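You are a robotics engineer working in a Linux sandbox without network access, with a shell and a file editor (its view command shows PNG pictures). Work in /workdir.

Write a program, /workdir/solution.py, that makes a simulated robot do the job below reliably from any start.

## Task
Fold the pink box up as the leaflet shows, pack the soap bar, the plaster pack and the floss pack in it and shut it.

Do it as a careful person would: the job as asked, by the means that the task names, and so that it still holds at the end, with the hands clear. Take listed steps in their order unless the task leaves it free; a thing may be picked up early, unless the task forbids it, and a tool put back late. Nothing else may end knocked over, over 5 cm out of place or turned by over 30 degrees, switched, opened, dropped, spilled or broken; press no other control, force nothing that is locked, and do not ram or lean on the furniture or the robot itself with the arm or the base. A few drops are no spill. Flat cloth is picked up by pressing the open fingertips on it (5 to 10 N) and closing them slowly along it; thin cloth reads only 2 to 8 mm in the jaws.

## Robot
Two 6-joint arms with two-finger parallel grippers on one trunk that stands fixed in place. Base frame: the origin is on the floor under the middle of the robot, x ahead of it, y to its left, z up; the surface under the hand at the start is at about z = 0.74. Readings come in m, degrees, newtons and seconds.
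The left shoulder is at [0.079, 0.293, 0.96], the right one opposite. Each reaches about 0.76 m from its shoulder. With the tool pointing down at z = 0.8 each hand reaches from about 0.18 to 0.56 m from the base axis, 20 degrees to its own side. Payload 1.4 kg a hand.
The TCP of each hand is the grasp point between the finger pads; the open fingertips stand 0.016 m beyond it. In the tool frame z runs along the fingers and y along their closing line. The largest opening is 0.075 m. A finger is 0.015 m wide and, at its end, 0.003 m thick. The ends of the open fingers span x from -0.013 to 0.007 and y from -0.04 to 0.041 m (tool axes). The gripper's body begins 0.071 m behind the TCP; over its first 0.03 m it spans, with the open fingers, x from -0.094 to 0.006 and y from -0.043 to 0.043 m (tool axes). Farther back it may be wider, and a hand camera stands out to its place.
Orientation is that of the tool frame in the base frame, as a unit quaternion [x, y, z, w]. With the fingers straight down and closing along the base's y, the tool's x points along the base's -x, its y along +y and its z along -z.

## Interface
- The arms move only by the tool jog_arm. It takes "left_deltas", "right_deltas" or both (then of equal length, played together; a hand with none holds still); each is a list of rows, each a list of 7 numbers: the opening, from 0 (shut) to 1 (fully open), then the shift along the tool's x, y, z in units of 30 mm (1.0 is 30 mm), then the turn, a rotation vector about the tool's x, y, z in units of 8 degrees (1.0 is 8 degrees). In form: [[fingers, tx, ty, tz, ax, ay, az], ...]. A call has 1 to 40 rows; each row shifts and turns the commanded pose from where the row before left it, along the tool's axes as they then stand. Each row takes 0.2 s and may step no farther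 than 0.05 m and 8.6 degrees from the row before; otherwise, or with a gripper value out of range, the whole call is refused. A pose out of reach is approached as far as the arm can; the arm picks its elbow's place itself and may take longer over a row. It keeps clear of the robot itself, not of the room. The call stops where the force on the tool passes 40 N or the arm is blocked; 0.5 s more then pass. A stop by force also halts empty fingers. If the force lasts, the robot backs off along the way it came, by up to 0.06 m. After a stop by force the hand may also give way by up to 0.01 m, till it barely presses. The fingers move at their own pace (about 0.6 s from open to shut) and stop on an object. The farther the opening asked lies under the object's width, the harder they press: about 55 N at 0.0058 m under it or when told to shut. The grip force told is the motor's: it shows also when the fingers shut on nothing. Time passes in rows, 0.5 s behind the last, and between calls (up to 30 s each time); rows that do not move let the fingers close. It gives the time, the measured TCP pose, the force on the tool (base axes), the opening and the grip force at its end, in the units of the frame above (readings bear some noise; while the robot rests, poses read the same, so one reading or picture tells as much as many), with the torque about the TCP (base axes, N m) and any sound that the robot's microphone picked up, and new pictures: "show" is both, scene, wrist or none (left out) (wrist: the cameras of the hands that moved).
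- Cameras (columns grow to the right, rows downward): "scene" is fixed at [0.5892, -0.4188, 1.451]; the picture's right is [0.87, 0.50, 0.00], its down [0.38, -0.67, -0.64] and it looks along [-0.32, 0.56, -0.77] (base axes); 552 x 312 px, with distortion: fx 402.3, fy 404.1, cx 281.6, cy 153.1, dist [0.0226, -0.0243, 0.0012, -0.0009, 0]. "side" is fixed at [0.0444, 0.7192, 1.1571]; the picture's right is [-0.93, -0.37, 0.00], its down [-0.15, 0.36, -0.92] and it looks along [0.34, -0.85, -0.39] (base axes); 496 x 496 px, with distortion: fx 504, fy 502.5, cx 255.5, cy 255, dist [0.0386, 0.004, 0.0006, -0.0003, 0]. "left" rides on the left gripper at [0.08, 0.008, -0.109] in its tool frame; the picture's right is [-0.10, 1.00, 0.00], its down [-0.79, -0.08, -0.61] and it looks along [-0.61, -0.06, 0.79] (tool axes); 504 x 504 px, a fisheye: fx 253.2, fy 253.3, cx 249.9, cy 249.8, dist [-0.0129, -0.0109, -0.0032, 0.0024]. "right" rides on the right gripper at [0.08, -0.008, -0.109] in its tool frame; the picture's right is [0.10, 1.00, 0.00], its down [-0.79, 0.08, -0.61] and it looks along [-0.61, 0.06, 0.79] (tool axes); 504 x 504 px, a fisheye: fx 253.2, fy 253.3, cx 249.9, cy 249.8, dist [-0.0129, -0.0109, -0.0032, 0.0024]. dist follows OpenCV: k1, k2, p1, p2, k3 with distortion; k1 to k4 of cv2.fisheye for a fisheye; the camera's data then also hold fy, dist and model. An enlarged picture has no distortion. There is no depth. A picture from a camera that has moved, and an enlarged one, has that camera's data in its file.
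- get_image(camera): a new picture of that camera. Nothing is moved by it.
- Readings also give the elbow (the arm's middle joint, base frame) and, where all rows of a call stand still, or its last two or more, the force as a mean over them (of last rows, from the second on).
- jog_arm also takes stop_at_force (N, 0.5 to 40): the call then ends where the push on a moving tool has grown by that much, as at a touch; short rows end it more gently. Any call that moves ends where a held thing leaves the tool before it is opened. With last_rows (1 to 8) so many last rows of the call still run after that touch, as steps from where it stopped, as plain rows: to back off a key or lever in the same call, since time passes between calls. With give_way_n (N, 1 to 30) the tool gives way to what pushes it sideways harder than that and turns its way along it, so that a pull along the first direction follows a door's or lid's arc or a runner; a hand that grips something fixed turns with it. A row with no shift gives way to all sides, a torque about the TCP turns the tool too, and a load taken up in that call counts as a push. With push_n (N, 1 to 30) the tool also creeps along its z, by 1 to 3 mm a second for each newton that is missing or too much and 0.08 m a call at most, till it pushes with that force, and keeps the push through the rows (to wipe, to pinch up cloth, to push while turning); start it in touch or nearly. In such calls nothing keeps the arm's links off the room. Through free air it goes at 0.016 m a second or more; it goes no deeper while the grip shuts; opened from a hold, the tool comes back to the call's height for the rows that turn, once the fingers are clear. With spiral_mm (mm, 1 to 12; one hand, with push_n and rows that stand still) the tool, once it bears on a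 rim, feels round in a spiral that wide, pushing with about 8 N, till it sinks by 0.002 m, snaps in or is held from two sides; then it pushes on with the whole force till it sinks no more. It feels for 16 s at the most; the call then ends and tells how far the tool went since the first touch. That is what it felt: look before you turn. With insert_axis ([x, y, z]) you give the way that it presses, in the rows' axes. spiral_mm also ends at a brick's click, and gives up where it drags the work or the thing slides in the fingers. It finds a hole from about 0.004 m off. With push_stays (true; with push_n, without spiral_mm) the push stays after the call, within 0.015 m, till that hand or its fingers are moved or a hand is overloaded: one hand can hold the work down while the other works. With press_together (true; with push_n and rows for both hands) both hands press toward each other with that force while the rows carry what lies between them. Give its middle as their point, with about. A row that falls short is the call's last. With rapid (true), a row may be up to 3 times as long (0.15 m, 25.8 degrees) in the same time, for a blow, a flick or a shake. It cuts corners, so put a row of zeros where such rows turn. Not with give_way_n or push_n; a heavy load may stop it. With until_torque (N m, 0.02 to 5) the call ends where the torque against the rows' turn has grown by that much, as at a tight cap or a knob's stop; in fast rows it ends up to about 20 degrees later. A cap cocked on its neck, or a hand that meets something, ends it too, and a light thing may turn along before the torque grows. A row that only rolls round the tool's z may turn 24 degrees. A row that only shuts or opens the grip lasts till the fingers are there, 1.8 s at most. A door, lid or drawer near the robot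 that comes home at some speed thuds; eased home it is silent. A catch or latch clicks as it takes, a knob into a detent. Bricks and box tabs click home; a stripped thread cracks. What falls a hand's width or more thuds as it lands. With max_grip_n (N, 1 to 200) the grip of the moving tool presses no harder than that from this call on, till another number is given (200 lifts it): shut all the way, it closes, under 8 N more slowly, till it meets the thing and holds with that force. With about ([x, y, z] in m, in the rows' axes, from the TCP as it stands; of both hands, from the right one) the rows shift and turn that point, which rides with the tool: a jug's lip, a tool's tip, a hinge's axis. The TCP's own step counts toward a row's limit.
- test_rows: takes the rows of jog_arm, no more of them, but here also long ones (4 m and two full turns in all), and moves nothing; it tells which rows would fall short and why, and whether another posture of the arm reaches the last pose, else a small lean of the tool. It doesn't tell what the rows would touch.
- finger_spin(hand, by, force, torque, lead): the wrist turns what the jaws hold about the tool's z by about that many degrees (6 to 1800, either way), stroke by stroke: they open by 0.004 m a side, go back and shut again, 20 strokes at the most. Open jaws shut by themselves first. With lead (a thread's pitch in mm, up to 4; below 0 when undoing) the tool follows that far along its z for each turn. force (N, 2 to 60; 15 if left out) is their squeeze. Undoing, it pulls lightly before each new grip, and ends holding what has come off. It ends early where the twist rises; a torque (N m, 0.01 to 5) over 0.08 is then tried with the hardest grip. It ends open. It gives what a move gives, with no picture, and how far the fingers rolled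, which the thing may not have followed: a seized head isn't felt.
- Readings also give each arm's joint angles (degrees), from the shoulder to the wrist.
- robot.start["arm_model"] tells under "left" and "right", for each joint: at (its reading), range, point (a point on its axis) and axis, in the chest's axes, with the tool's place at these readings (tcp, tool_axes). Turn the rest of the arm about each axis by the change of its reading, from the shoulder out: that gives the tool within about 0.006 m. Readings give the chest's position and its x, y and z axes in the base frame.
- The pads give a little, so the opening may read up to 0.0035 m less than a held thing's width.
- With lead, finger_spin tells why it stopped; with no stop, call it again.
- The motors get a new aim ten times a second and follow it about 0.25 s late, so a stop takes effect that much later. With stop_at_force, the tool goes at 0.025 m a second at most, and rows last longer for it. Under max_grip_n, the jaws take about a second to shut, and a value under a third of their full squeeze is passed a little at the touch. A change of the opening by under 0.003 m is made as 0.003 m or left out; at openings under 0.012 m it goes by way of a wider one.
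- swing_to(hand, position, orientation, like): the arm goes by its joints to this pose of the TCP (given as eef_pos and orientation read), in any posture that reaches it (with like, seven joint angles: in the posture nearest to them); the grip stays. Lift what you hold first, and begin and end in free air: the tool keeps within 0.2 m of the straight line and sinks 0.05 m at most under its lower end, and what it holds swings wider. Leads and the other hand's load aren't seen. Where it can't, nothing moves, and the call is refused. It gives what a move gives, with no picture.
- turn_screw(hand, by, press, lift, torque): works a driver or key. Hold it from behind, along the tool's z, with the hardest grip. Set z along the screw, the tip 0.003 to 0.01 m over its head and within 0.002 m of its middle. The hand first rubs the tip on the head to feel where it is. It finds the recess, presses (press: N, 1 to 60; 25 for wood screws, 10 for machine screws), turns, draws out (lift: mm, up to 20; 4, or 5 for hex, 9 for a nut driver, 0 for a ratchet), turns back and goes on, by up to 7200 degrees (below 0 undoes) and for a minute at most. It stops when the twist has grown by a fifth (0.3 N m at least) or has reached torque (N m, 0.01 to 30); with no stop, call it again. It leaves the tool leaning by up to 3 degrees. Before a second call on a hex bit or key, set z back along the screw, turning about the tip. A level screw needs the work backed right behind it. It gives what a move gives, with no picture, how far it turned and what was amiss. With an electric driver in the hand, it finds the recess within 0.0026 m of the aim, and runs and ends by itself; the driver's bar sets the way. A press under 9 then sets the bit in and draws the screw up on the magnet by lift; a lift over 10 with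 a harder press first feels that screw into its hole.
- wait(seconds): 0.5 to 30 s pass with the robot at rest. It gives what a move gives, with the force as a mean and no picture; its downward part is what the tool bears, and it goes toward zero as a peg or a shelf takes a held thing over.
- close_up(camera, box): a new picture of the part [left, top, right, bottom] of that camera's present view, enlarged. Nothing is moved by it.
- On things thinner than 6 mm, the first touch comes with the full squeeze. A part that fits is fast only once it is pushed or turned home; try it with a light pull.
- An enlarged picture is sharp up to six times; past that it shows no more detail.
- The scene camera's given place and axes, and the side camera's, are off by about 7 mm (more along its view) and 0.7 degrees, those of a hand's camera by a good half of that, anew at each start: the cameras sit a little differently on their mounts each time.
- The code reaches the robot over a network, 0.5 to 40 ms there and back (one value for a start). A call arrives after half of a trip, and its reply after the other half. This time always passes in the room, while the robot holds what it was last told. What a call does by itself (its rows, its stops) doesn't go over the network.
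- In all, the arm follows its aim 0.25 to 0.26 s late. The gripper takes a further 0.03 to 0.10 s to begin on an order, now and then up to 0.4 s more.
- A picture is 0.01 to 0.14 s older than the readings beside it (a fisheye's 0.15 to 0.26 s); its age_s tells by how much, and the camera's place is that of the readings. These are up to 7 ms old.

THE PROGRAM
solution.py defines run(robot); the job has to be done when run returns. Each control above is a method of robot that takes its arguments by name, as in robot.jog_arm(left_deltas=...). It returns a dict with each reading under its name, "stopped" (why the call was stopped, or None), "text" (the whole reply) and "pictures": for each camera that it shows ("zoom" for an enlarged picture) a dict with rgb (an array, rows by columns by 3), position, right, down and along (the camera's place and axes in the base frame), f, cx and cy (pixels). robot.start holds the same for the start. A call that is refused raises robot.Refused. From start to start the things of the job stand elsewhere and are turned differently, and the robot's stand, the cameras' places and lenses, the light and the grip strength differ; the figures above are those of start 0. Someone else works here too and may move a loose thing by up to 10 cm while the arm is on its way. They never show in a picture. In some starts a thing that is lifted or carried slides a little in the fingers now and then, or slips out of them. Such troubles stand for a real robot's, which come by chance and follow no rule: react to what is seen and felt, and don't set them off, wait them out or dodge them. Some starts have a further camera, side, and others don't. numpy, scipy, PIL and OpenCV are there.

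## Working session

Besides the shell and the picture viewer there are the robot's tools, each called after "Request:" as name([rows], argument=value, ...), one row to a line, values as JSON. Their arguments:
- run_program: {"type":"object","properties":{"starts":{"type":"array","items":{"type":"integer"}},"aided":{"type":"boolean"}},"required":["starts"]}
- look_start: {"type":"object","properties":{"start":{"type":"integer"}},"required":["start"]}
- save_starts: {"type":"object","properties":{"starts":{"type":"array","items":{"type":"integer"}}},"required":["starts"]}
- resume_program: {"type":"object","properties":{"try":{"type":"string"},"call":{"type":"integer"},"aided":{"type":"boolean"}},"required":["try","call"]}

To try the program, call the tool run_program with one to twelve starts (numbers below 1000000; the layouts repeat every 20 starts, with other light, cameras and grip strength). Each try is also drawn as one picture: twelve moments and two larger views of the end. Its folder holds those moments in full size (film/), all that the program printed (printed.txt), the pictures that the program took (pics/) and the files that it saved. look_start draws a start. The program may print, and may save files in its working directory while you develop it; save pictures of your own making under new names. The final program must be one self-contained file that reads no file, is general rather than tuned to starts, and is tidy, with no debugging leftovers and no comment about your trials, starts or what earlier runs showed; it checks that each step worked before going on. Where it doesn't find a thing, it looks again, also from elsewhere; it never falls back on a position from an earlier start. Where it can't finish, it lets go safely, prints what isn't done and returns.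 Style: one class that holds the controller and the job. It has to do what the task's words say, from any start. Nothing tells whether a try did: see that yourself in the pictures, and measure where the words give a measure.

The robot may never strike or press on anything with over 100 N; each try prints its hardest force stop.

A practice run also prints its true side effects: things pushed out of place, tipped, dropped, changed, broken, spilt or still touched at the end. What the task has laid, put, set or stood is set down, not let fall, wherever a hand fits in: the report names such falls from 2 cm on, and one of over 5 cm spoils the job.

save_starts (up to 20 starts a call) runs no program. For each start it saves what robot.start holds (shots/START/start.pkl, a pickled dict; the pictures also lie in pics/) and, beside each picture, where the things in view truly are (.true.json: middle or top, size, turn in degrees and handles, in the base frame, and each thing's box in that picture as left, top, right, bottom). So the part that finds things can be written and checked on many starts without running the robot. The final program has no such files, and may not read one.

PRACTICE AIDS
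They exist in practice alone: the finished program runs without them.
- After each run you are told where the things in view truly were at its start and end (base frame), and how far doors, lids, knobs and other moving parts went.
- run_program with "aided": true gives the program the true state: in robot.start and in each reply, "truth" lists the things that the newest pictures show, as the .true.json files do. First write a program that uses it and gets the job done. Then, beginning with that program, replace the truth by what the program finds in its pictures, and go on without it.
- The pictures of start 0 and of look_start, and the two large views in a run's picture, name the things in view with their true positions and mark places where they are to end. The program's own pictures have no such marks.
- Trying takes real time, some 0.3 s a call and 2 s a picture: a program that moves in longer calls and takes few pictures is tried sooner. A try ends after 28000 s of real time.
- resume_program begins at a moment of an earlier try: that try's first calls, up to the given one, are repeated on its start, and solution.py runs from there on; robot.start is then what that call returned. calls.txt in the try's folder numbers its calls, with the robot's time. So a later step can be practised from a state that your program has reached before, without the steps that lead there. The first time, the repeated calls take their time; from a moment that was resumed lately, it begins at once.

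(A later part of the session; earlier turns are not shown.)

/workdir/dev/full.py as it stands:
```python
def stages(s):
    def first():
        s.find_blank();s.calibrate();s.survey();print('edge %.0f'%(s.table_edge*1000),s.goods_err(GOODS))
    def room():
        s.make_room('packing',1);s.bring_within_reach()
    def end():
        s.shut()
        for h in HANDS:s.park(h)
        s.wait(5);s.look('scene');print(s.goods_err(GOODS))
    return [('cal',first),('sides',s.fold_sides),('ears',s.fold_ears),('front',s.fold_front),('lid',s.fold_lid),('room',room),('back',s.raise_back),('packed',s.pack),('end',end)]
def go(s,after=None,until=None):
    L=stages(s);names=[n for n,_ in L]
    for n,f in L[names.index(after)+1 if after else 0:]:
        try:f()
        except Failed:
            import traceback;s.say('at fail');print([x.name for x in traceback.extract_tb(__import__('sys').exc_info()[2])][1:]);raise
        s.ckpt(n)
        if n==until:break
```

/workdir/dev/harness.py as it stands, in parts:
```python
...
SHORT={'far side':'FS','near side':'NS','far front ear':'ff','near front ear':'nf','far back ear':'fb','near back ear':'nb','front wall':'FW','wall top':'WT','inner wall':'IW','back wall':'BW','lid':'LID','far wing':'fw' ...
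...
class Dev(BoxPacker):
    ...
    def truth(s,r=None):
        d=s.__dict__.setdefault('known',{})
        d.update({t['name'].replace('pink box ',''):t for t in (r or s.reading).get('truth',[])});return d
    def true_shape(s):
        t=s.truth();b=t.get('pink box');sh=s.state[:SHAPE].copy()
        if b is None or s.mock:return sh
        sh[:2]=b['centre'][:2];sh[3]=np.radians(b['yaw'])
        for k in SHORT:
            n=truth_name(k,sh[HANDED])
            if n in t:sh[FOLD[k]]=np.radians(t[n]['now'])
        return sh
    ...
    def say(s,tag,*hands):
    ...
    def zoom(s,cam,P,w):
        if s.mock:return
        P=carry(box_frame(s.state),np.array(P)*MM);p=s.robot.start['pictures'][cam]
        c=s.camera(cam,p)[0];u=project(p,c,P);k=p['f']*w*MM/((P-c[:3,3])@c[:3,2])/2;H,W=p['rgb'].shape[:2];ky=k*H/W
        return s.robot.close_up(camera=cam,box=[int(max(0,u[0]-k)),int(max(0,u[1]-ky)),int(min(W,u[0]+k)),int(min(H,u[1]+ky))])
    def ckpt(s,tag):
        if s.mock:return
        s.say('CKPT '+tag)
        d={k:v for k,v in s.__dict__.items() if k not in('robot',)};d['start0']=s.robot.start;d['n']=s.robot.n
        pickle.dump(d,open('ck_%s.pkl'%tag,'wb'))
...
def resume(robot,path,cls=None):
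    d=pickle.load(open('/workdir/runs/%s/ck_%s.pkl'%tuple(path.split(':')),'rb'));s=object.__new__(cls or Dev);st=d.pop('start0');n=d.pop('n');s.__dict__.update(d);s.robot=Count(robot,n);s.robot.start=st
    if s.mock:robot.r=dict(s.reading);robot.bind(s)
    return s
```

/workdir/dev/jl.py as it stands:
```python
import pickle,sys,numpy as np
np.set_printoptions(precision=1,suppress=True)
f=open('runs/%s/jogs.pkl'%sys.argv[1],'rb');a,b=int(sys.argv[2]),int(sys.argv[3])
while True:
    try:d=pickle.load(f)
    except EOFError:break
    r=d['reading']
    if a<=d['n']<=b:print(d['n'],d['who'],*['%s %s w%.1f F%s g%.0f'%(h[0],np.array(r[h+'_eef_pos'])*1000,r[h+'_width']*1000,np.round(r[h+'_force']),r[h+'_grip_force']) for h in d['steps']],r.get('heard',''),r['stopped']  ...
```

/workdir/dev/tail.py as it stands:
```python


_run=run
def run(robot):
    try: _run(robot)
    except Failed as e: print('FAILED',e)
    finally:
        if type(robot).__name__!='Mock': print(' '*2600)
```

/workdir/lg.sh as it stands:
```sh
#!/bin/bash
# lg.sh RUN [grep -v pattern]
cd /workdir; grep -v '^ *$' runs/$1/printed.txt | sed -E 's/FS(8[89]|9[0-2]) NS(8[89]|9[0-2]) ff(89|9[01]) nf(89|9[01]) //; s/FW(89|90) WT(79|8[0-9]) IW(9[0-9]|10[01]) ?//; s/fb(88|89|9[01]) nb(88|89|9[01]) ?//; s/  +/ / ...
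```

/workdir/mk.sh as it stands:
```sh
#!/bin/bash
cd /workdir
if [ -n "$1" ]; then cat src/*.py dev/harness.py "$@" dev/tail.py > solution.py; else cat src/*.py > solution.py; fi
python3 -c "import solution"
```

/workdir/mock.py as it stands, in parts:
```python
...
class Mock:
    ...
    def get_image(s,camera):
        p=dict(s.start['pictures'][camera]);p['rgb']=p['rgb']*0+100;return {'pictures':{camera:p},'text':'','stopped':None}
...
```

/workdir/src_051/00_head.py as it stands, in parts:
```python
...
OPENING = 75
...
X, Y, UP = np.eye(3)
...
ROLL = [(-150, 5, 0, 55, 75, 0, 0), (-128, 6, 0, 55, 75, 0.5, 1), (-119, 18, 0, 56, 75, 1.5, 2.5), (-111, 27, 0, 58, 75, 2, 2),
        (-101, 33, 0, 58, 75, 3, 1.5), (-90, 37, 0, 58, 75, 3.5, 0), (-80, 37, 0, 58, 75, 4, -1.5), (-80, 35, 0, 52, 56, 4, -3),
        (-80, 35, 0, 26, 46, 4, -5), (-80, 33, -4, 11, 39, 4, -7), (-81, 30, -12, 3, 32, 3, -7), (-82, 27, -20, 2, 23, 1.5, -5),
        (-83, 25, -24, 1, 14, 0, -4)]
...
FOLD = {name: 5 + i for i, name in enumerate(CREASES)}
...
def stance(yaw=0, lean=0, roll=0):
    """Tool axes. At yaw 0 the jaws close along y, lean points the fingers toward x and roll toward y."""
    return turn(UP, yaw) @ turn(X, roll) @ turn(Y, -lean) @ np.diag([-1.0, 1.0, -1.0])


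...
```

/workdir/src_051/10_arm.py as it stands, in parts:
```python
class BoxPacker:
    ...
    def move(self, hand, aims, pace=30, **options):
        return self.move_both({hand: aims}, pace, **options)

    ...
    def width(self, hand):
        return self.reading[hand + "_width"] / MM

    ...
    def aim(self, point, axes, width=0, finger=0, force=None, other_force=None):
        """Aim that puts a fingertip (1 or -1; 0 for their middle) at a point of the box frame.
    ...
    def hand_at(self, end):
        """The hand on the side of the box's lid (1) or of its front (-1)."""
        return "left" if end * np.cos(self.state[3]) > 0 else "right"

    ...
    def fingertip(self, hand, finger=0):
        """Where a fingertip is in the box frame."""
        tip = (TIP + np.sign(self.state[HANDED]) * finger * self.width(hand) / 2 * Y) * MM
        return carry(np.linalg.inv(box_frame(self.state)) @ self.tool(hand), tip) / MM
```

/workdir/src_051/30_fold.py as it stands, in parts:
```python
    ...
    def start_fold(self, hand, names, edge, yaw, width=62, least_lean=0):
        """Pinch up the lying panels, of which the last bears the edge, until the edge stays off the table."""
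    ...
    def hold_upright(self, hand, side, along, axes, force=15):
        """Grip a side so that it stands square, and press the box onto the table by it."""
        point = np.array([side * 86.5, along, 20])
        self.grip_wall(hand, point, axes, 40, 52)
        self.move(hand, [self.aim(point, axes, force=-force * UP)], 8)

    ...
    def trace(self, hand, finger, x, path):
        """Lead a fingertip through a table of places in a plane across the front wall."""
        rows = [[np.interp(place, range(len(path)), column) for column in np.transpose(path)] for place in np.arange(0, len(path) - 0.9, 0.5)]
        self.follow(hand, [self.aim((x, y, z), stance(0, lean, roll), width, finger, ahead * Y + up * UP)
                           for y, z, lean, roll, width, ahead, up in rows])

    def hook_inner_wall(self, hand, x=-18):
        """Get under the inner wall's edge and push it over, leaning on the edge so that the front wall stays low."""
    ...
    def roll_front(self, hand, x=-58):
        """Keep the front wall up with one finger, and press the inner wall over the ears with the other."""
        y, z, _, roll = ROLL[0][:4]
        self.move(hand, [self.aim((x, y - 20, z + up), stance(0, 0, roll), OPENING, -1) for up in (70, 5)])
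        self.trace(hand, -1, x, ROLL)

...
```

```bash
cd /workdir; python3 dev/jl.py 051_start9 190 256 | cut -c1-130; W=200 ./lg.sh 051_start9 | grep -n -i "bear\|roll\|click\|CKPT\|lock" | cut -c1-220
```

```text
190 start_fold r [ 352.8 -187.6  809.5] w75.0 F[ 2.  0. -1.] g0  
192 grip_wall l [271.7  35.5 815.8] w52.4 F[ 0. -0.  1.] g0  
193 grip_wall l [270.2  13.4 782.5] w52.4 F[-0.  1.  0.] g0  
194 grip_wall l [272.3  12.7 781.3] w52.4 F[-1.  1.  0.] g0  
195 jaws l [273.6  11.7 781.9] w2.3 F[ 1.  0. -0.] g33  
196 hold_upright l [266.3  17.2 776.8] w2.3 F[ 1. -0. 19.] g33  
197 hook_inner_wall r [ 334.7 -237.4  758.6] w0.0 F[-0.  0.  2.] g41  
198 hook_inner_wall r [ 334.2 -237.3  755.3] w0.0 F[0. 0. 0.] g41  
199 hook_inner_wall r [ 334.7 -236.9  754.1] w0.0 F[ 1.  0. -0.] g42  
200 hook_inner_wall r [ 332.8 -237.2  754.1] w0.0 F[-1. -0. -1.] g42  
201 hook_inner_wall r [ 334.1 -219.7  753.2] w0.0 F[-0. -3.  1.] g41  
202 hook_inner_wall r [ 334.6 -211.4  777.1] w0.0 F[ 1. -1. -2.] g41  
203 hook_inner_wall r [ 334.7 -204.4  790. ] w0.0 F[ 2. -1. -3.] g41  
204 hook_inner_wall r [ 334.6 -197.5  802.1] w0.0 F[ 0. -1. -1.] g42  
205 hook_inner_wall r [ 335.6 -186.8  814.2] w0.0 F[-1. -2. -1.] g42  
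206 hook_inner_wall r [ 336.9 -174.   825.1] w0.0 F[-1. -4.  2.] g42  
207 hook_inner_wall r [ 337.9 -164.   826.4] w0.0 F[-2. -4.  3.] g41  
208 hook_inner_wall r [ 339.7 -145.3  821.3] w0.0 F[-3. -4.  2.] g42  
209 hook_inner_wall r [ 339.9 -142.3  819.2] w0.0 F[-2. -3.  2.] g42  
210 hook_inner_wall r [ 340.4 -137.8  818.2] w0.0 F[ 0. -3.  3.] g42  
211 hook_inner_wall r [ 340.4 -136.2  816.7] w0.0 F[-0. -2.  2.] g41  
212 hook_inner_wall r [ 340.5 -133.2  813.9] w0.0 F[-2. -5.  2.] g41  
214 hook_inner_wall r [ 336.5 -201.7  856.7] w0.0 F[ 0.  1. -0.] g42  
215 roll_front r [ 299.9 -193.4  790.8] w74.7 F[-0. -0.  0.] g0  
216 roll_front r [ 300.2 -175.2  784.4] w74.7 F[-1. -1.  0.] g0  
217 roll_front r [ 299.3 -162.3  783.2] w74.7 F[ 1. -0. -1.] g0  
218 roll_front r [ 298.6 -150.1  784.7] w74.7 F[ 0. -0. -1.] g0  
219 roll_front r [ 299.5 -148.4  789.2] w74.7 F[ 1. -2.  1.] g0  
220 roll_front r [ 300.1 -145.2  795. ] w75.0 F[-0. -1. -2.] g1  
221 roll_front r [ 300.3 -142.9  796.8] w75.0 F[ 1. -2. -1.] g1  
222 roll_front r [ 300.2 -140.3  799.9] w75.0 F[ 0. -2. -2.] g2  
223 roll_front r [ 301.1 -134.3  804.9] w75.0 F[-1. -4. -2.] g2  
224 roll_front r [ 301.3 -128.   810.1] w75.0 F[ 1. -5. -2.] g1  
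225 roll_front r [ 301.7 -122.6  812.5] w75.0 F[-0. -4.  0.] g1  
226 roll_front r [ 302.  -116.1  814. ] w75.0 F[ 0. -3.  0.] g0  
227 roll_front r [ 302.3 -111.1  812.9] w75.0 F[-1. -3. -1.] g1  
228 roll_front r [ 302.6 -107.7  810.6] w75.0 F[ 0. -3.  1.] g0  
229 roll_front r [ 300.8 -108.7  803.2] w65.5 F[ 0. -5.  0.] g1  
230 roll_front r [ 300.4 -109.7  800.4] w55.7 F[ 1. -2. -1.] g0  
231 roll_front r [ 300.3 -105.4  798.6] w50.8 F[-0. -3. -0.] g0  
232 roll_front r [ 300.2 -101.9  797.8] w46.2 F[ 2. -5.  3.] g0  
233 roll_front r [ 300.6 -101.5  798.9] w43.0 F[-1. -5.  5.] g1  
234 roll_front r [ 301.4 -100.4  799. ] w39.3 F[-3. -6. 10.] g3  
235 roll_front r [ 302.9 -101.6  796.4] w35.9 F[-2. -5. 11.] g2  
236 roll_front r [ 303.9 -103.2  793.5] w29.7 F[-2. -7. 16.] g36  
237 roll_front r [ 303.6 -109.   787.7] w26.5 F[ 0. -2. -1.] g6  stopped in row 2 (right hand): the held thing left the tool; the 
238 roll_front r [ 308.3 -106.4  779. ] w22.8 F[-2. -3.  9.] g4  
239 roll_front r [ 305.8 -111.2  781.8] w19.1 F[ 1. -1.  2.] g2  stopped in row 2 (right hand): the held thing left the tool; the 
240 roll_front r [ 310.4 -112.8  780.5] w12.6 F[1. 0. 1.] g10  stopped in row 6 (right hand): the held thing left the tool; the co
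241 lock_front r [ 311.6 -110.1  776.2] w20.2 F[-2. -0.  8.] g0  
242 bear r [ 309.5 -108.5  783.3] w20.0 F[-3. -0. 19.] g0  
243 lock_front l [271.2  11.3 799.1] w2.3 F[ 0. -0. -2.] g30  stopped in row 7 (left hand): the arm was blocked; the commanded pos
244 jaws l [274.3   8.2 801. ] w36.3 F[-1.  0. -1.] g0  
245 let_go l [278.9  31.9 838.5] w36.3 F[-1. -0. -0.] g0  
246 jaws r [ 309.6 -113.3  787. ] w12.6 F[-1. -0. -0.] g13  stopped in row 1 (right hand): the held thing left the tool; the comma
247 jaws r [ 309.8 -113.6  787.2] w10.1 F[-0. -1. -0.] g15  
248 bear r [ 305.6 -115.1  780.5] w9.7 F[ 2. -0. 27.] g5 click, click 
250 bear r [ 307.3 -115.   782.2] w9.7 F[-0.  0. 12.] g5  
251 jaws r [ 307.4 -116.5  781.8] w17.7 F[-1. -0. 13.] g0  
252 lock_front r [ 307.5 -116.2  782.5] w17.7 F[-0.  1.  0.] g0  
253 jaws r [ 307.8 -116.5  782.5] w39.6 F[ 0. -1.  0.] g0  
254 let_go r [ 333.8 -116.9  832.9] w39.6 F[-1. -1. -0.] g0  
256 park l [282.3  29.2 868.1] w36.3 F[ 1. -1. -0.] g0  
17: 58.8 #38 CKPT cal: box(413 -50 0.0 t0) 
29:192.6 #114 CKPT sides: box(357 -37 -2.0 t0) FS78 NS78
34:280.6 #163 CKPT ears: box(361 -37 -3.0 t0) FS78 NS79 ff95 nf94 fb85 nb91
39:389.3 #237 roll_front: R[-60.8 -70.9 31.7] w26.5 g6 F[0 -2 -1] box(362 -40 -3.0 t1) FS86 NS87 ff90 nf90 fb85 nb91 FW90 WT29 IW119 stopped in row 2 (right hand): the held thing left the tool; the comma
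40:392.8 #239 roll_front: R[-59.9 -73.8 25.8] w19.1 g2 F[1 -1 2] box(363 -39 -3.0 t0) FS87 NS87 ff90 nf90 fb85 nb91 FW90 WT40 IW122 stopped in row 2 (right hand): the held thing left the tool; the comman
41:395.1 #240 roll_front: R[-55.3 -75.5 24.5] w12.6 g10 F[1 0 1] box(365 -35 -2.0 t0) fb85 nb91 FW90 WT49 IW123 stopped in row 6 (right hand): the held thing left the tool; the commanded pose is now the 
42:401.1 #243 lock_front: L[-87. 42.6 37.7] w2.3 g30 F[0 0 -2] box(361 -33 -1.0 t7) FS87 NS88 ff90 nf90 fb85 nb89 FW90 WT46 IW122 BW-2 stopped in row 7 (left hand): the arm was blocked; the commanded pos
44:408.6 #248 bear: R[-60.8 -78. 24.9] w9.7 g5 F[2 0 27] box(363 -37 -4.0 t0) fb85 nb89 heard: click, click
45: look #255 right lock_front: err[1.8 6. 0. ] 1.3 fb-2 nb-6 WT-2 IW+2 hand[0.9 0.1 -1.6]
46:416.9 #255 CKPT front: box(363 -36 -4.0 t0) fb85 nb89 
65:638.1 #383 CKPT lid: box(383 -98 -1.0 t0) fb85 nb89 fw93 nw92 FL60
85:719.3 #436 CKPT room: box(358 -47 -1.0 t0) fb85 nb89 fw93 nw92 FL60
87:776.5 #459 CKPT back: box(358 -47 -1.0 t0) BW41 fw93 nw92 FL60
99:865.2 #519 CKPT packed: box(359 -51 -1.0 t0) BW41 fw93 nw92 FL60
102:931.9 #557 CKPT end: box(360 -49 -1.0 t0) BW41 fw93 nw92 FL85
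```

```bash
cd /workdir; python3 dev/jl.py 051_start3 205 278 | cut -c1-130;  W=200 ./lg.sh 051_start3 | grep -n -i "bear\|roll\|click\|CKPT\|lock" | cut -c1-220
```

```text
205 grip_wall l [262.3  23.5 777. ] w52.4 F[0. 1. 1.] g0  
206 jaws l [263.9  22.9 776.5] w2.1 F[ 1. -1. -0.] g34  
207 hold_upright l [255.9  31.8 771.6] w2.3 F[-1.  1. 22.] g35  
208 hook_inner_wall r [ 342.4 -225.6  754. ] w0.0 F[-1.  1.  1.] g44  
209 hook_inner_wall r [ 342.6 -225.2  751.5] w0.0 F[ 0. -0.  1.] g44  
210 hook_inner_wall r [ 342.8 -225.4  751.4] w0.0 F[-0. -1.  1.] g43  
211 hook_inner_wall r [ 342.8 -225.2  751.4] w0.0 F[-0. -0.  2.] g43  
212 hook_inner_wall r [ 342.4 -204.9  751. ] w0.0 F[-2. -1.  0.] g43  
213 hook_inner_wall r [ 342.6 -197.9  774.3] w0.0 F[-0. -0. -1.] g43  
214 hook_inner_wall r [ 342.2 -193.9  786.6] w0.0 F[ 1. -1. -1.] g43  
215 hook_inner_wall r [ 342.5 -188.1  798.4] w0.0 F[ 1. -0. -2.] g43  
216 hook_inner_wall r [ 343.8 -176.8  811.3] w0.0 F[-0. -2. -1.] g43  
217 hook_inner_wall r [ 344.9 -165.   822.4] w0.0 F[ 0. -3.  1.] g43  
218 hook_inner_wall r [ 345.9 -153.1  824.5] w0.0 F[-1. -3.  2.] g43  
219 hook_inner_wall r [ 346.6 -134.5  818.7] w0.0 F[-1. -3.  2.] g43  
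220 hook_inner_wall r [ 346.7 -132.   817.8] w0.0 F[-1. -4.  2.] g43  
221 hook_inner_wall r [ 346.8 -125.9  815.8] w0.0 F[ 0. -3.  2.] g43  
222 hook_inner_wall r [ 346.2 -125.1  813.5] w0.0 F[ 0. -5.  1.] g43  
223 hook_inner_wall r [ 346.  -122.8  812.4] w0.0 F[ 1. -3.  1.] g43  
225 hook_inner_wall r [ 345.1 -191.9  855.8] w0.0 F[-0.  0. -1.] g42  
226 roll_front r [ 301.1 -185.5  785.4] w74.9 F[-0.  0.  1.] g0  
227 roll_front r [ 302.1 -168.5  778.7] w74.9 F[ 1. -0.  2.] g0  
228 roll_front r [ 300.  -154.4  779.1] w74.9 F[ 0. -0.  0.] g0  
229 roll_front r [ 300.5 -142.8  778.7] w74.9 F[ 2. -0. -0.] g0  
230 roll_front r [ 299.4 -139.2  784. ] w75.0 F[ 0.  0. -1.] g0  
231 roll_front r [ 299.8 -136.1  789.6] w75.0 F[ 0. -2. -1.] g0  
232 roll_front r [ 299.6 -134.1  792.2] w75.0 F[ 1. -2. -2.] g1  
233 roll_front r [ 300.  -131.3  795.2] w75.0 F[ 0. -3. -1.] g0  
234 roll_front r [ 300.1 -127.5  798.5] w75.0 F[ 1. -5. -2.] g1  
235 roll_front r [ 300.2 -120.6  803.3] w75.0 F[ 1. -5. -1.] g1  
236 roll_front r [ 300.7 -114.2  806.2] w75.0 F[-0. -4.  0.] g0  
237 roll_front r [ 300.7 -107.7  808.8] w75.0 F[-1. -5.  0.] g0  
238 roll_front r [ 300.9 -102.   809.6] w75.0 F[ 1. -3.  0.] g1  
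239 roll_front r [300.5 -98.3 807.4] w75.0 F[-0. -3.  1.] g0  
240 roll_front r [299.  -98.9 800.3] w65.3 F[-1. -3.  1.] g0  
241 roll_front r [ 299.2 -100.   797.3] w56.3 F[-0. -2. -0.] g0  
242 roll_front r [298.9 -97.  795.1] w51.0 F[-1. -2.  0.] g1  
243 roll_front r [299.1 -95.  796.1] w46.0 F[ 0. -4.  3.] g0  
244 roll_front r [300.2 -93.8 797.2] w42.9 F[-3. -5.  8.] g5  
245 roll_front r [301.  -93.6 796.8] w39.6 F[-2. -7. 12.] g4  
246 roll_front r [302.7 -95.  790. ] w36.0 F[-1. -6. 15.] g2  
247 roll_front r [304.2 -95.6 787.2] w32.4 F[ 0. -4. 12.] g6  
248 roll_front r [306.1 -99.  785. ] w27.7 F[ 0. -1. 12.] g8  
249 roll_front r [ 305.3 -102.   778.2] w26.0 F[-0. -0.  1.] g4  stopped in row 1 (right hand): the held thing left the tool; the 
250 roll_front r [ 310.8 -103.1  773.1] w19.2 F[-6.  0. 11.] g5  
251 roll_front r [ 311.3 -105.7  776.1] w14.5 F[-1.  2.  1.] g2  stopped in row 2 (right hand): the held thing left the tool; the 
252 lock_front r [ 312.7 -103.3  773.9] w18.5 F[-3. -0.  8.] g0  
253 bear r [ 310.7 -102.5  781.5] w18.5 F[-3. -1. 20.] g0  
254 lock_front l [260.   22.7 794.5] w2.4 F[-0. -1. -1.] g30  stopped in row 7 (left hand): the arm was blocked; the commanded pos
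255 jaws l [264.1  18.7 797.2] w36.4 F[ 1.  0. -0.] g0  
256 let_go l [264.9  41.  835.1] w36.4 F[-0.  0. -1.] g0  
257 jaws r [ 310.3 -105.9  785.8] w14.2 F[0. 1. 2.] g2  
258 jaws r [ 310.1 -106.   785.8] w9.6 F[ 1. -0.  2.] g17  
259 bear r [ 310.4 -107.6  786.3] w8.1 F[ 0. -1.  0.] g56  stopped in row 2 (right hand): the held thing left the tool; the comman
260 bear r [ 306.  -109.8  781.1] w8.1 F[ 0.  1. 29.] g56  
262 bear r [ 304.7 -110.   780. ] w8.1 F[ 2. -1. 35.] g56  
264 bear r [ 308.3 -107.7  785.1] w8.1 F[ 1.  1. 10.] g56  
266 bear r [ 304.5 -110.2  780.1] w8.1 F[ 1.  0. 37.] g57  
268 bear r [ 308.  -107.9  784.7] w8.1 F[ 1.  1. 15.] g56  
269 jaws r [ 308.3 -107.1  783.5] w14.2 F[-0.  0. 14.] g0  
270 jaws r [ 308.2 -106.4  783.3] w9.2 F[ 1.  1. 15.] g5  
271 bear r [ 305.7 -108.6  777.6] w9.5 F[-2. -0. 28.] g6 click, click 
273 bear r [ 308.5 -106.2  781.5] w9.5 F[ 4.  1. 13.] g6  
274 jaws r [ 308. -108.  782.] w17.5 F[ 1. -0. 14.] g0  
275 lock_front r [ 308.9 -108.6  783.1] w17.5 F[2. 1. 0.] g0  
276 jaws r [ 308.6 -108.4  782.7] w39.5 F[-1.  0.  1.] g0  
277 let_go r [ 334.9 -107.9  834.3] w39.5 F[-1. -0. -0.] g0  
17: 57.3 #38 CKPT cal: box(285 48 -9.0 t0) 
32:205.3 #124 CKPT sides: box(351 -31 3.0 t0) FS78 NS78 nf-1 nb-1
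37:293.6 #174 CKPT ears: box(354 -29 2.0 t0) FS78 NS79 ff94 nf94 
42:403.1 #249 roll_front: R[-58.7 -69.7 27.1] w26.0 g4 F[0 0 1] box(353 -25 1.0 t1) FS86 NS87 ff90 nf90 FW90 WT29 IW124 stopped in row 1 (right hand): the held thing left the tool; the commanded pose is 
43:406.4 #251 roll_front: R[-53.1 -74.8 24. ] w14.5 g2 F[-1 2 1] box(356 -22 1.0 t0) FW90 WT50 IW120 stopped in row 2 (right hand): the held thing left the tool; the commanded pose is now the measured on
44:411.9 #254 lock_front: L[-88. 42.6 39.1] w2.4 g30 F[0 -1 -1] box(353 -18 3.0 t7) fb88 nb87 FW90 WT48 IW119 BW-2 stopped in row 7 (left hand): the arm was blocked; the commanded pose is now the measure
45:417.6 #259 bear: R[-55.8 -76.6 34.4] w8.1 g56 F[0 -1 0] box(356 -23 1.0 t1) fb88 nb87 FW91 WT56 IW123 BW-1 stopped in row 2 (right hand): the held thing left the tool; the commanded pose is now the me
46:444.1 #271 bear: R[-60.2 -76.9 26. ] w9.5 g6 F[-2 0 28] box(355 -21 1.0 t0) fb88 nb87 heard: click, click
47: look #278 right lock_front: err[5.3 0.6 0. ] 0.7 fb-1 nb-6 hand[0.8 -0.7 -4.5]
48:452.8 #278 CKPT front: box(354 -20 1.0 t0) fb88 nb87 
73:698.5 #421 CKPT lid: box(372 -93 -2.0 t0) fb88 nb87 fw94 nw95 FL63
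77:716.9 #432 CKPT room: box(342 -46 1.0 t0) fb88 nb87 fw94 nw95 FL63
79:772.0 #454 CKPT back: box(343 -45 1.0 t0) BW41 fw94 nw95 FL62
```

```bash
cd /workdir; cat > dev/a1.py <<'EOF'
def brief(s,tag,*hands):
    if s.mock:return
    t=s.truth();sh=s.true_shape();o='#%d %s'%(s.robot.n,tag[:6])
    for h in hands:o+=' %s%s%s w%.0f g%.0f F%s'%(h[0].upper(),np.round(s.fingertip(h,-1)[1:]).astype(int),np.round(s.fingertip(h,1)[1:]).astype(int),s.width(h),s.reading[h+'_grip_force'],np.round(s.reading[h+'_force']).astype(int))
    b=t['pink box'];o+=' b(%.0f %.0f %.0f t%.0f) '%(sh[0]*1000,sh[1]*1000,b['yaw'],b['tilt'])
    o+=' '.join('%s%.1f'%(SHORT[k],np.degrees(sh[FOLD[k]])) for k in ('far side','near side','far front ear','near front ear','front wall','wall top','inner wall'))
    print(o.replace('  ',' ').replace('[ ','['),s.reading.get('heard',''),(s.reading.get('stopped') or '')[:60])
def run(robot):
    s=resume(robot,'051_start5:ears')
    roller, holder = s.hand_at(-1), s.hand_at(1)
    s.start_fold(roller, ["wall top", "inner wall"], np.array([0, -184.2, 0]), 0, 69, 20)
    s.hold_upright(holder, -1, 45, stance(-90, 34, 3), 20)
    s.ckpt('held')
    s.verbose=2;Dev.say=brief
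    s.hook_inner_wall(roller)
    s.ckpt('hooked')
    s.roll_front(roller)
    s.zoom('scene',(0,-70,40),260)
    s.robot.get_image(camera='left')
EOF
./mk.sh dev/full.py dev/a1.py; tail -3 runs/051_start5/calls.txt | cut -c1-200; sed -n 190,196p runs/051_start5/calls.txt | cut -c1-150
```

```text
363 659.2 s jog_arm
364 660.2 s jog_arm
365 661.5 s jog_arm
190 330.1 s jog_arm
191 331.0 s jog_arm
192 332.2 s jog_arm
193 332.2 s get_image
194 336.1 s jog_arm
195 336.1 s get_image
196 337.0 s jog_arm
```

Request:
resume_program(try="051_start5", call=193, aided=true)

```text
start 5: the program ran to its end; ended at 444 s after 78 calls; force stops 0; side effects: postbox front is still touched; postbox roll is still touched; postbox inner is still touched; postbox left side is still touched; picture: runs/052_start5/film.png
truly, at the start (base frame, m): pink box middle [0.329, -0.015, 0.741], turned 7.0 degrees; soap bar middle [0.549, 0.208, 0.75], turned 98.0 degrees; pink box inside top [0.329, -0.014, 0.743], turned 7.0 degrees; plaster pack middle [0.529, 0.059, 0.749], turned -75.0 degrees; floss pack middle [0.548, -0.097, 0.749], turned -102.0 degrees; pink box front wall middle [0.342, -0.121, 0.741], turned to -0.0 degrees (shut 90.0, open 0.0); pink box wall top middle [0.345, -0.149, 0.741], turned to -0.0 degrees (shut 90.0, open 0.0); pink box inner wall middle [0.349, -0.176, 0.741], turned to 0.0 degrees (shut 90.0, open 0.0); pink box left front ear middle [0.232, -0.136, 0.741], turned to -0.0 degrees (shut 90.0, open 0.0); pink box left side middle [0.219, -0.029, 0.741], turned to 0.0 degrees (shut 90.0, open 0.0); pink box right front ear middle [0.452, -0.109, 0.741], turned to -0.0 degrees (shut 90.0, open 0.0); pink box right side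 middle [0.439, -0.002, 0.741], turned to 0.0 degrees (shut 90.0, open 0.0); pink box back wall middle [0.316, 0.09, 0.741], turned to -0.0 degrees (shut 90.0, open 0.0); pink box lid middle [0.304, 0.19, 0.741], turned to 0.0 degrees (shut 90.0, open 0.0); pink box left back ear middle [0.206, 0.076, 0.741], turned to 0.0 degrees (shut 90.0, open 0.0); pink box left lid wing middle [0.203, 0.181, 0.741], turned to 0.0 degrees (shut 90.0, open 0.0)
truly, at the end (base frame, m): pink box middle [0.381, -0.031, 0.741], turned -1.0 degrees; soap bar middle [0.549, 0.208, 0.75], turned 98.0 degrees; pink box inside top [0.381, -0.029, 0.743], turned -1.0 degrees; plaster pack middle [0.529, 0.059, 0.749], turned -75.0 degrees; floss pack middle [0.548, -0.097, 0.749], turned -102.0 degrees; pink box left back ear middle [0.322, 0.048, 0.766], turned to 90.4 degrees (shut 90.0, open 0.0); pink box left front ear middle [0.319, -0.095, 0.766], turned to 117.3 degrees (shut 90.0, open 0.0); pink box wall top middle [0.38, -0.112, 0.794], turned to -0.4 degrees (shut 90.0, open 0.0); pink box inner wall middle [0.38, -0.088, 0.79], turned to 106.6 degrees (shut 90.0, open 0.0); pink box left side middle [0.294, -0.03, 0.766], turned to 89.1 degrees (shut 90.0, open 0.0); pink box front wall middle [0.38, -0.112, 0.766], turned to 91.0 degrees (shut 90.0, open 0.0); pink box back wall middle [0.382, 0.075, 0.741], turned to 0.0 degrees (shut 90.0, open 0.0); pink box right front ear middle [0.441, -0.107, 0.77], turned to 95.3 degrees (shut 90.0, open 0.0); pink box right back ear middle [0.444, 0.049, 0.769], turned to 84.9 degrees (shut 90.0, open 0.0); pink box left lid wing middle [0.283, 0.181, 0.742], turned to 0.0 degrees (shut 90.0, open 0.0); pink box right side middle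 [0.471, -0.032, 0.766], turned to 82.2 degrees (shut 90.0, open 0.0)
truly, parts that move: pink box front wall turns from 90 (shut) to 0 (open) degrees: -0 at the start, -1 to 92 on the way, 91 at the end; pink box wall top turns from 90 (shut) to 0 (open) degrees: -0 at the start, -0.4 to 24 on the way, -0.4 at the end; pink box inner wall turns from 90 (shut) to 0 (open) degrees: 0 at the start, -0.2 to 106.6 on the way, 106.6 at the end; pink box left front ear turns from 90 (shut) to 0 (open) degrees: -0 at the start, -0.5 to 165.6 on the way, 117.3 at the end; pink box left side turns from 90 (shut) to 0 (open) degrees: 0 at the start, 0 to 134.4 on the way, 89.1 at the end; pink box right front ear turns from 90 (shut) to 0 (open) degrees: -0 at the start, -0 to 165.4 on the way, 95.3 at the end; pink box right side turns from 90 (shut) to 0 (open) degrees: 0 at the start, 0 to 130 on the way, 82.2 at the end; pink box back wall turns from 90 (shut) to 0 (open) degrees: -0 at the start, -0.3 to 0.3 on the way, 0 at the end
```

```bash
cd /workdir; grep -v '^ *$' runs/052_start5/printed.txt | cut -c1-170; ls runs/052_start5/pics | tail -3
```

```text
   look #195 right pinch_lift: err[-6.9  4.1  0. ] 0.8 ff-11 nf-6 nb-6 hand[0.1 0.9 0.1]
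   look #206 right start_fold: err[-6.3  3.   0. ] 0.4 ff-11 nf-5 nb-6 hand[-0.3  0.5 -0.7]
   look #208 right pinch_lift: err[-6.3  3.1  0. ] 0.4 ff-11 nf-5 nb-6 hand[0.6 0.3 0.4]
   look #221 right start_fold: err[-5.4  3.   0. ] 0.3 ff-11 nf-4 nb-5 IW-3 hand[-0.2 -0.1 -0.7]
391.1 #226 CKPT held: box(381 -33 -1.0 t0) FS74 NS87 ff94 nf95 fb85 nb90 WT4 IW12
#227 hook_i R[-194  4][-194  4] w0 g42 F[-1 0 1] b(381 -33 -1 t0) FS74.5 NS87.0 ff94.0 nf94.6 FW-0.0 WT3.9 IW12.2  
#228 hook_i R[-193  4][-193  4] w0 g42 F[0 0 0] b(381 -33 -1 t0) FS74.5 NS87.0 ff94.0 nf94.6 FW-0.0 WT3.9 IW12.2  
#229 hook_i R[-193  5][-193  5] w0 g42 F[-1 1 1] b(381 -33 -1 t0) FS74.5 NS87.0 ff94.0 nf94.6 FW-0.0 WT3.9 IW12.2  
#230 hook_i R[-175  0][-175  0] w0 g43 F[0 -4 1] b(381 -33 -1 t0) FS74.5 NS87.0 ff94.0 nf94.6 FW-0.0 WT4.0 IW12.2  
#231 hook_i R[-168  23][-168  23] w0 g42 F[1 -2 0] b(381 -33 -1 t0) FS74.5 NS87.0 ff94.0 nf94.6 FW7.2 WT10.6 IW18.3  
#232 hook_i R[-161  37][-161  37] w0 g42 F[0 -2 -1] b(381 -33 -1 t0) FS74.5 NS87.0 ff94.0 nf94.6 FW12.9 WT14.8 IW23.4  
#233 hook_i R[-156  48][-156  48] w0 g42 F[-1 -1 0] b(381 -33 -1 t1) FS74.5 NS87.9 ff94.0 nf94.6 FW19.1 WT16.1 IW24.9  
#234 hook_i R[-145  58][-145  58] w0 g42 F[1 -3 -1] b(381 -33 -1 t0) FS74.5 NS87.1 ff94.0 nf94.6 FW25.1 WT19.2 IW29.3  
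#235 hook_i R[-133  70][-133  70] w0 g42 F[-1 -3 1] b(381 -33 -1 t0) FS74.5 NS87.1 ff94.0 nf94.6 FW36.3 WT19.3 IW29.5  
#236 hook_i R[-127  70][-127  70] w0 g42 F[0 -4 3] b(381 -33 -1 t0) FS74.2 NS87.1 ff94.0 nf94.6 FW33.1 WT23.2 IW39.3  
#237 hook_i R[-110  62][-110  62] w0 g42 F[0 -3 2] b(381 -33 -1 t0) FS74.2 NS87.1 ff94.0 nf94.6 FW29.3 WT24.0 IW71.0  
#238 hook_i R[-109  62][-109  62] w0 g42 F[2 -3 2] b(381 -33 -1 t0) FS74.2 NS87.1 ff94.0 nf94.6 FW29.3 WT24.0 IW72.4  
#239 hook_i R[-103  59][-103  59] w0 g42 F[-1 -4 2] b(381 -32 -1 t0) FS74.2 NS87.1 ff94.0 nf94.6 FW29.6 WT23.9 IW81.4  
#240 hook_i R[-102  58][-102  58] w0 g43 F[0 -4 3] b(381 -32 -1 t0) FS74.2 NS87.1 ff94.0 nf94.6 FW29.8 WT23.8 IW83.6  
#241 hook_i R[-99 56][-99 56] w0 g42 F[1 -1 2] b(381 -32 -1 t0) FS74.2 NS87.1 ff94.0 nf94.6 FW29.6 WT23.8 IW89.7  
#243 hook_i R[-167  95][-167  95] w0 g42 F[1 2 0] b(381 -32 -1 t0) FS74.2 NS87.1 ff94.0 nf94.6 FW14.8 WT10.9 IW49.0  
#243 CKPT h b(381 -32 -1 t0) FS74.2 NS87.1 ff94.0 nf94.6 FW14.8 WT10.9 IW49.0  
#244 roll_f R[-170  8][-126  69] w75 g0 F[0 -1 1] b(381 -32 -1 t0) FS74.2 NS87.1 ff94.0 nf94.6 FW14.8 WT10.9 IW49.0  
#245 roll_f R[-151  2][-108  63] w75 g0 F[-1 1 1] b(381 -32 -1 t0) FS74.2 NS87.1 ff94.0 nf94.6 FW14.8 WT10.9 IW49.0  
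#246 roll_f R[-138  5][-95 66] w75 g0 F[1 0 0] b(381 -32 -1 t0) FS74.2 NS87.1 ff94.0 nf94.6 FW14.8 WT10.9 IW49.0  
#247 roll_f R[-126  8][-84 70] w75 g0 F[0 0 0] b(381 -32 -1 t0) FS74.2 NS87.1 ff94.0 nf94.6 FW14.8 WT10.9 IW49.0  
#248 roll_f R[-123  13][-81 76] w75 g0 F[1 0 0] b(381 -32 -1 t0) FS74.2 NS87.1 ff94.0 nf94.6 FW19.2 WT10.9 IW49.0  
#249 roll_f R[-119  18][-77 81] w75 g0 F[1 -2 -2] b(381 -32 -1 t0) FS74.2 NS87.1 ff94.0 nf94.6 FW25.7 WT10.9 IW49.0  
#250 roll_f R[-116  21][-75 84] w75 g0 F[0 -2 -2] b(381 -32 -1 t0) FS74.2 NS87.1 ff94.0 nf94.6 FW29.6 WT10.9 IW49.0  
#251 roll_f R[-113  25][-73 88] w75 g0 F[1 -4 -3] b(381 -32 -1 t0) FS74.2 NS87.2 ff94.0 nf94.6 FW35.0 WT10.9 IW49.0  
#252 roll_f R[-109  28][-68 91] w75 g0 F[0 -2 -2] b(381 -32 -1 t0) FS74.2 NS87.2 ff94.0 nf94.6 FW42.0 WT10.9 IW49.0  
#253 roll_f R[-100  34][-60 97] w75 g0 F[0 -4 -2] b(381 -32 -1 t0) FS74.2 NS87.2 ff94.0 nf94.6 FW56.7 WT10.9 IW49.0  
#254 roll_f R[-96 34][-56 98] w75 g0 F[0 -4 0] b(381 -32 -1 t0) FS74.2 NS87.2 ff94.0 nf94.6 FW62.9 WT10.9 IW49.0  
#255 roll_f R[-89 37][-48 101] w75 g0 F[0 -4 0] b(381 -32 -1 t0) FS74.2 NS87.2 ff94.0 nf94.6 FW75.6 WT10.9 IW49.0  
#256 roll_f R[-84 37][-44 100] w75 g0 F[0 -2 0] b(381 -32 -1 t0) FS74.2 NS87.2 ff94.0 nf94.6 FW82.1 WT10.8 IW49.0  
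#257 roll_f R[-80 36][-39 99] w75 g0 F[0 -3 0] b(381 -32 -1 t0) FS74.2 NS87.2 ff94.0 nf94.6 FW88.9 WT10.8 IW49.0  
#258 roll_f R[-80 34][-41 88] w66 g0 F[0 -3 0] b(381 -32 -1 t0) FS74.3 NS87.2 ff94.5 nf94.6 FW89.2 WT10.6 IW48.9  
#259 roll_f R[-80 34][-45 78] w56 g1 F[1 -1 0] b(381 -32 -1 t0) FS74.3 NS87.2 ff94.5 nf94.6 FW88.4 WT10.6 IW50.1  
#260 roll_f R[-79 36][-40 67] w50 g2 F[1 -3 1] b(381 -31 -1 t0) FS75.4 NS87.2 ff97.7 nf94.9 FW90.7 WT12.8 IW61.2  
#261 roll_f R[-78 41][-38 63] w46 g0 F[0 -6 7] b(381 -31 -1 t0) FS76.3 NS86.9 ff99.7 nf124.8 FW91.8 WT13.3 IW66.2  
#262 roll_f R[-78 42][-37 58] w44 g2 F[-2 -6 10] b(381 -31 -1 t0) FS77.7 NS86.9 ff100.1 nf125.7 FW91.7 WT13.5 IW73.7  
#263 roll_f R[-77 42][-37 52] w41 g10 F[-1 -7 17] b(381 -31 -1 t0) FS79.9 NS86.7 ff100.5 nf137.9 FW92.0 WT12.8 IW82.5  
#264 roll_f R[-78 42][-39 50] w39 g18 F[-2 -7 20] b(381 -31 -1 t0) FS81.0 NS86.8 ff99.2 nf125.2 FW91.6 WT10.6 IW89.8  
#265 roll_f R[-78 43][-41 48] w37 g25 F[0 -7 22] b(381 -31 -1 t0) FS81.8 NS87.6 ff98.6 nf121.5 FW91.5 WT11.3 IW91.7  
#266 roll_f R[-79 45][-46 50] w33 g28 F[1 -4 21] b(381 -31 -1 t0) FS82.0 NS88.3 ff97.5 nf120.5 FW91.3 WT7.8 IW96.5  
#267 roll_f R[-79 48][-51 51] w28 g29 F[1 -3 20] b(381 -31 -1 t0) FS82.1 NS88.8 ff96.7 nf119.4 FW91.2 WT5.3 IW99.9  
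#268 roll_f R[-79 49][-55 52] w25 g32 F[2 -1 21] b(381 -31 -1 t0) FS82.2 NS89.0 ff96.0 nf118.4 FW91.1 WT2.6 IW103.2  
#269 roll_f R[-81 51][-60 54] w21 g38 F[1 0 21] b(381 -31 -1 t0) FS82.2 NS89.1 ff95.3 nf117.4 FW91.0 WT-0.4 IW106.6  
311_zoom.png
312_left.json
312_left.png
```

```bash
cd /workdir; python3 - <<'EOF'
import re
s=open('dev/a1.py').read()
open('dev/brief.py','w').write(s[:s.index('def run')])
EOF
cat > dev/a1.py <<'EOF'
def run(robot):
    s=resume(robot,'052_start5:hooked')
    roller, holder = s.hand_at(-1), s.hand_at(1);x=-58
    s.verbose=1;Dev.say=brief
    y, z, _, roll = ROLL[0][:4]
    s.move(roller, [s.aim((x, y - 20, z + up), stance(0, 0, roll), OPENING, -1) for up in (70, 5)])
    s.trace(roller,-1,x,ROLL[:6]+[(-82, 37, 0, 58, 75, 4, -1.5)])
    s.ckpt('up');s.verbose=2
    for y,z,lean,roll,w,fy,fz in [(-83,35,0,52,56,3.5,-2),(-83,35,0,40,50,2.5,-3),(-83,35,0,28,47,1.5,-5),(-83,35,0,20,45,1,-6),(-83,34,0,11,44,0.5,-7),(-83,33,0,3,43,0.5,-8),(-83,32,-4,-4,42,0.5,-9),(-83,31,-8,-8,38,1,-9),(-83,30,-12,-6,33,1.5,-9),(-83,28,-16,-3,28,1.5,-8),(-83,27,-20,0,23,1.5,-6),(-83,25,-24,1,15,1,-5)]:
        s.move(roller,[s.aim((x,y,z),stance(0,lean,roll),w,-1,fy*Y+fz*UP)],6)
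EOF
./mk.sh dev/full.py dev/brief.py dev/a1.py; grep -n . runs/052_start5/calls.txt | sed -n 240,245p
```

```text
240:240 408.8 s jog_arm
241:241 409.6 s jog_arm
242:242 412.1 s wait
243:243 415.2 s jog_arm
244:244 418.3 s jog_arm
245:245 419.6 s jog_arm
```

Request:
resume_program(try="052_start5", call=243, aided=true)

```text
start 5: the program ran to its end; ended at 443 s after 26 calls; force stops 0; side effects: postbox roll is still touched; postbox inner is still touched; postbox left side is still touched; picture: runs/053_start5/film.png
truly, at the start (base frame, m): pink box middle [0.329, -0.015, 0.741], turned 7.0 degrees; soap bar middle [0.549, 0.208, 0.75], turned 98.0 degrees; pink box inside top [0.329, -0.014, 0.743], turned 7.0 degrees; plaster pack middle [0.529, 0.059, 0.749], turned -75.0 degrees; floss pack middle [0.548, -0.097, 0.749], turned -102.0 degrees; pink box front wall middle [0.342, -0.121, 0.741], turned to -0.0 degrees (shut 90.0, open 0.0); pink box wall top middle [0.345, -0.149, 0.741], turned to -0.0 degrees (shut 90.0, open 0.0); pink box inner wall middle [0.349, -0.176, 0.741], turned to 0.0 degrees (shut 90.0, open 0.0); pink box left front ear middle [0.232, -0.136, 0.741], turned to -0.0 degrees (shut 90.0, open 0.0); pink box left side middle [0.219, -0.029, 0.741], turned to 0.0 degrees (shut 90.0, open 0.0); pink box right front ear middle [0.452, -0.109, 0.741], turned to -0.0 degrees (shut 90.0, open 0.0); pink box right side middle [0.439, -0.002, 0.741], turned to 0.0 degrees (shut 90.0, open 0.0); pink box back wall middle [0.316, 0.09, 0.741], turned to -0.0 degrees (shut 90.0, open 0.0); pink box lid middle [0.304, 0.19, 0.741], turned to 0.0 degrees (shut 90.0, open 0.0); pink box left back ear middle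 [0.206, 0.076, 0.741], turned to 0.0 degrees (shut 90.0, open 0.0); pink box left lid wing middle [0.203, 0.181, 0.741], turned to 0.0 degrees (shut 90.0, open 0.0)
truly, at the end (base frame, m): pink box middle [0.381, -0.031, 0.741], turned -1.0 degrees; soap bar middle [0.549, 0.208, 0.75], turned 98.0 degrees; pink box inside top [0.381, -0.03, 0.743], turned -1.0 degrees; plaster pack middle [0.529, 0.059, 0.749], turned -75.0 degrees; floss pack middle [0.548, -0.097, 0.749], turned -102.0 degrees; pink box left back ear middle [0.322, 0.048, 0.767], turned to 90.4 degrees (shut 90.0, open 0.0); pink box left front ear middle [0.311, -0.085, 0.767], turned to 141.5 degrees (shut 90.0, open 0.0); pink box wall top middle [0.38, -0.11, 0.794], turned to 16.4 degrees (shut 90.0, open 0.0); pink box left side middle [0.293, -0.03, 0.766], turned to 87.5 degrees (shut 90.0, open 0.0); pink box inner wall middle [0.38, -0.085, 0.792], turned to 82.3 degrees (shut 90.0, open 0.0); pink box front wall middle [0.38, -0.112, 0.766], turned to 92.0 degrees (shut 90.0, open 0.0); pink box back wall middle [0.382, 0.075, 0.742], turned to 0.0 degrees (shut 90.0, open 0.0); pink box right front ear middle [0.441, -0.104, 0.77], turned to 103.1 degrees (shut 90.0, open 0.0); pink box right back ear middle [0.445, 0.048, 0.77], turned to 84.9 degrees (shut 90.0, open 0.0); pink box left lid wing middle [0.283, 0.181, 0.742], turned to 0.0 degrees (shut 90.0, open 0.0); pink box right side middle [0.471, -0.033, 0.766], turned to 81.8 degrees (shut 90.0, open 0.0)
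truly, parts that move: pink box front wall turns from 90 (shut) to 0 (open) degrees: -0 at the start, -1 to 92.3 on the way, 92 at the end; pink box wall top turns from 90 (shut) to 0 (open) degrees: -0 at the start, -0 to 24 on the way, 16.4 at the end; pink box inner wall turns from 90 (shut) to 0 (open) degrees: 0 at the start, -0.2 to 89.7 on the way, 82.3 at the end; pink box left front ear turns from 90 (shut) to 0 (open) degrees: -0 at the start, -0 to 143.7 on the way, 141.5 at the end; pink box left side turns from 90 (shut) to 0 (open) degrees: 0 at the start, 0 to 87.9 on the way, 87.5 at the end; pink box right front ear turns from 90 (shut) to 0 (open) degrees: -0 at the start, -0 to 103.6 on the way, 103.1 at the end; pink box right side turns from 90 (shut) to 0 (open) degrees: 0 at the start, 0 to 81.9 on the way, 81.8 at the end; pink box back wall turns from 90 (shut) to 0 (open) degrees: -0 at the start, -0.2 to 0.3 on the way, 0 at the end
```

```bash
cd /workdir; grep -v '^ *$' runs/053_start5/printed.txt | cut -c1-170
```

```text
#257 CKPT u b(381 -32 -1 t0) FS74.2 NS87.2 ff94.0 nf94.6 FW85.0 WT10.8 IW49.0  
#258 run R[-82 32][-48 76] w56 g0 F[0 -3 1] b(381 -32 -1 t0) FS74.2 NS87.2 ff94.0 nf94.6 FW86.0 WT11.4 IW53.6  
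#259 run R[-81 33][-43 66] w50 g0 F[0 -2 3] b(381 -32 -1 t0) FS75.0 NS87.2 ff99.0 nf96.5 FW90.8 WT13.4 IW61.0  
#260 run R[-83 37][-42 61] w48 g1 F[-1 -5 8] b(381 -32 -1 t0) FS75.9 NS86.9 ff100.8 nf120.6 FW91.6 WT13.6 IW65.7  
#261 run R[-83 40][-41 56] w44 g0 F[-1 -4 9] b(381 -32 -1 t0) FS77.9 NS86.9 ff101.9 nf122.7 FW91.7 WT15.3 IW72.7  
#262 run R[-84 43][-41 52] w44 g0 F[0 -6 13] b(381 -32 -1 t0) FS79.9 NS86.9 ff103.0 nf131.6 FW92.0 WT18.2 IW75.5  
#263 run R[-84 47][-40 51] w44 g0 F[-1 -5 18] b(381 -32 -1 t0) FS81.0 NS86.7 ff103.6 nf143.7 FW92.3 WT18.7 IW77.8  
#264 run R[-81 52][-40 50] w41 g0 F[-1 -5 21] b(381 -32 -1 t0) FS81.7 NS86.9 ff103.4 nf142.1 FW92.1 WT19.9 IW78.1  
#265 run R[-77 54][-40 51] w37 g0 F[0 -2 22] b(381 -31 -1 t0) FS81.9 NS87.4 ff103.5 nf142.5 FW92.1 WT20.8 IW77.5  
#266 run R[-76 54][-41 52] w35 g11 F[-1 -4 23] b(381 -31 -1 t0) FS81.9 NS87.4 ff103.3 nf142.3 FW92.0 WT20.2 IW78.3  
#267 run R[-77 53][-45 53] w32 g22 F[2 -5 22] b(381 -31 -1 t0) FS81.8 NS87.6 ff103.0 nf142.0 FW92.1 WT17.1 IW81.6  
#268 run R[-77 55][-52 56] w24 g10 F[2 -2 18] b(381 -31 -1 t0) FS81.8 NS87.5 ff103.1 nf141.7 FW92.0 WT16.4 IW82.3  
#269 run R[-77 56][-60 57] w17 g10 F[2 -1 17] b(381 -31 -1 t0) FS81.8 NS87.5 ff103.1 nf141.5 FW92.0 WT16.4 IW82.3  
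```

```bash
cd /workdir; python3 - <<'EOF'
s=open('dev/a1.py').read()
s=s.replace("    y, z, _, roll = ROLL[0][:4]\n","    s.move(holder,[s.aim((-86.5,45,20),stance(-90,34,8),force=-20*UP)],8);s.say('h',holder)\n    y, z, _, roll = ROLL[0][:4]\n")
open('dev/a1.py','w').write(s)
EOF
./mk.sh dev/full.py dev/brief.py dev/a1.py
```

```text
(no output)
```

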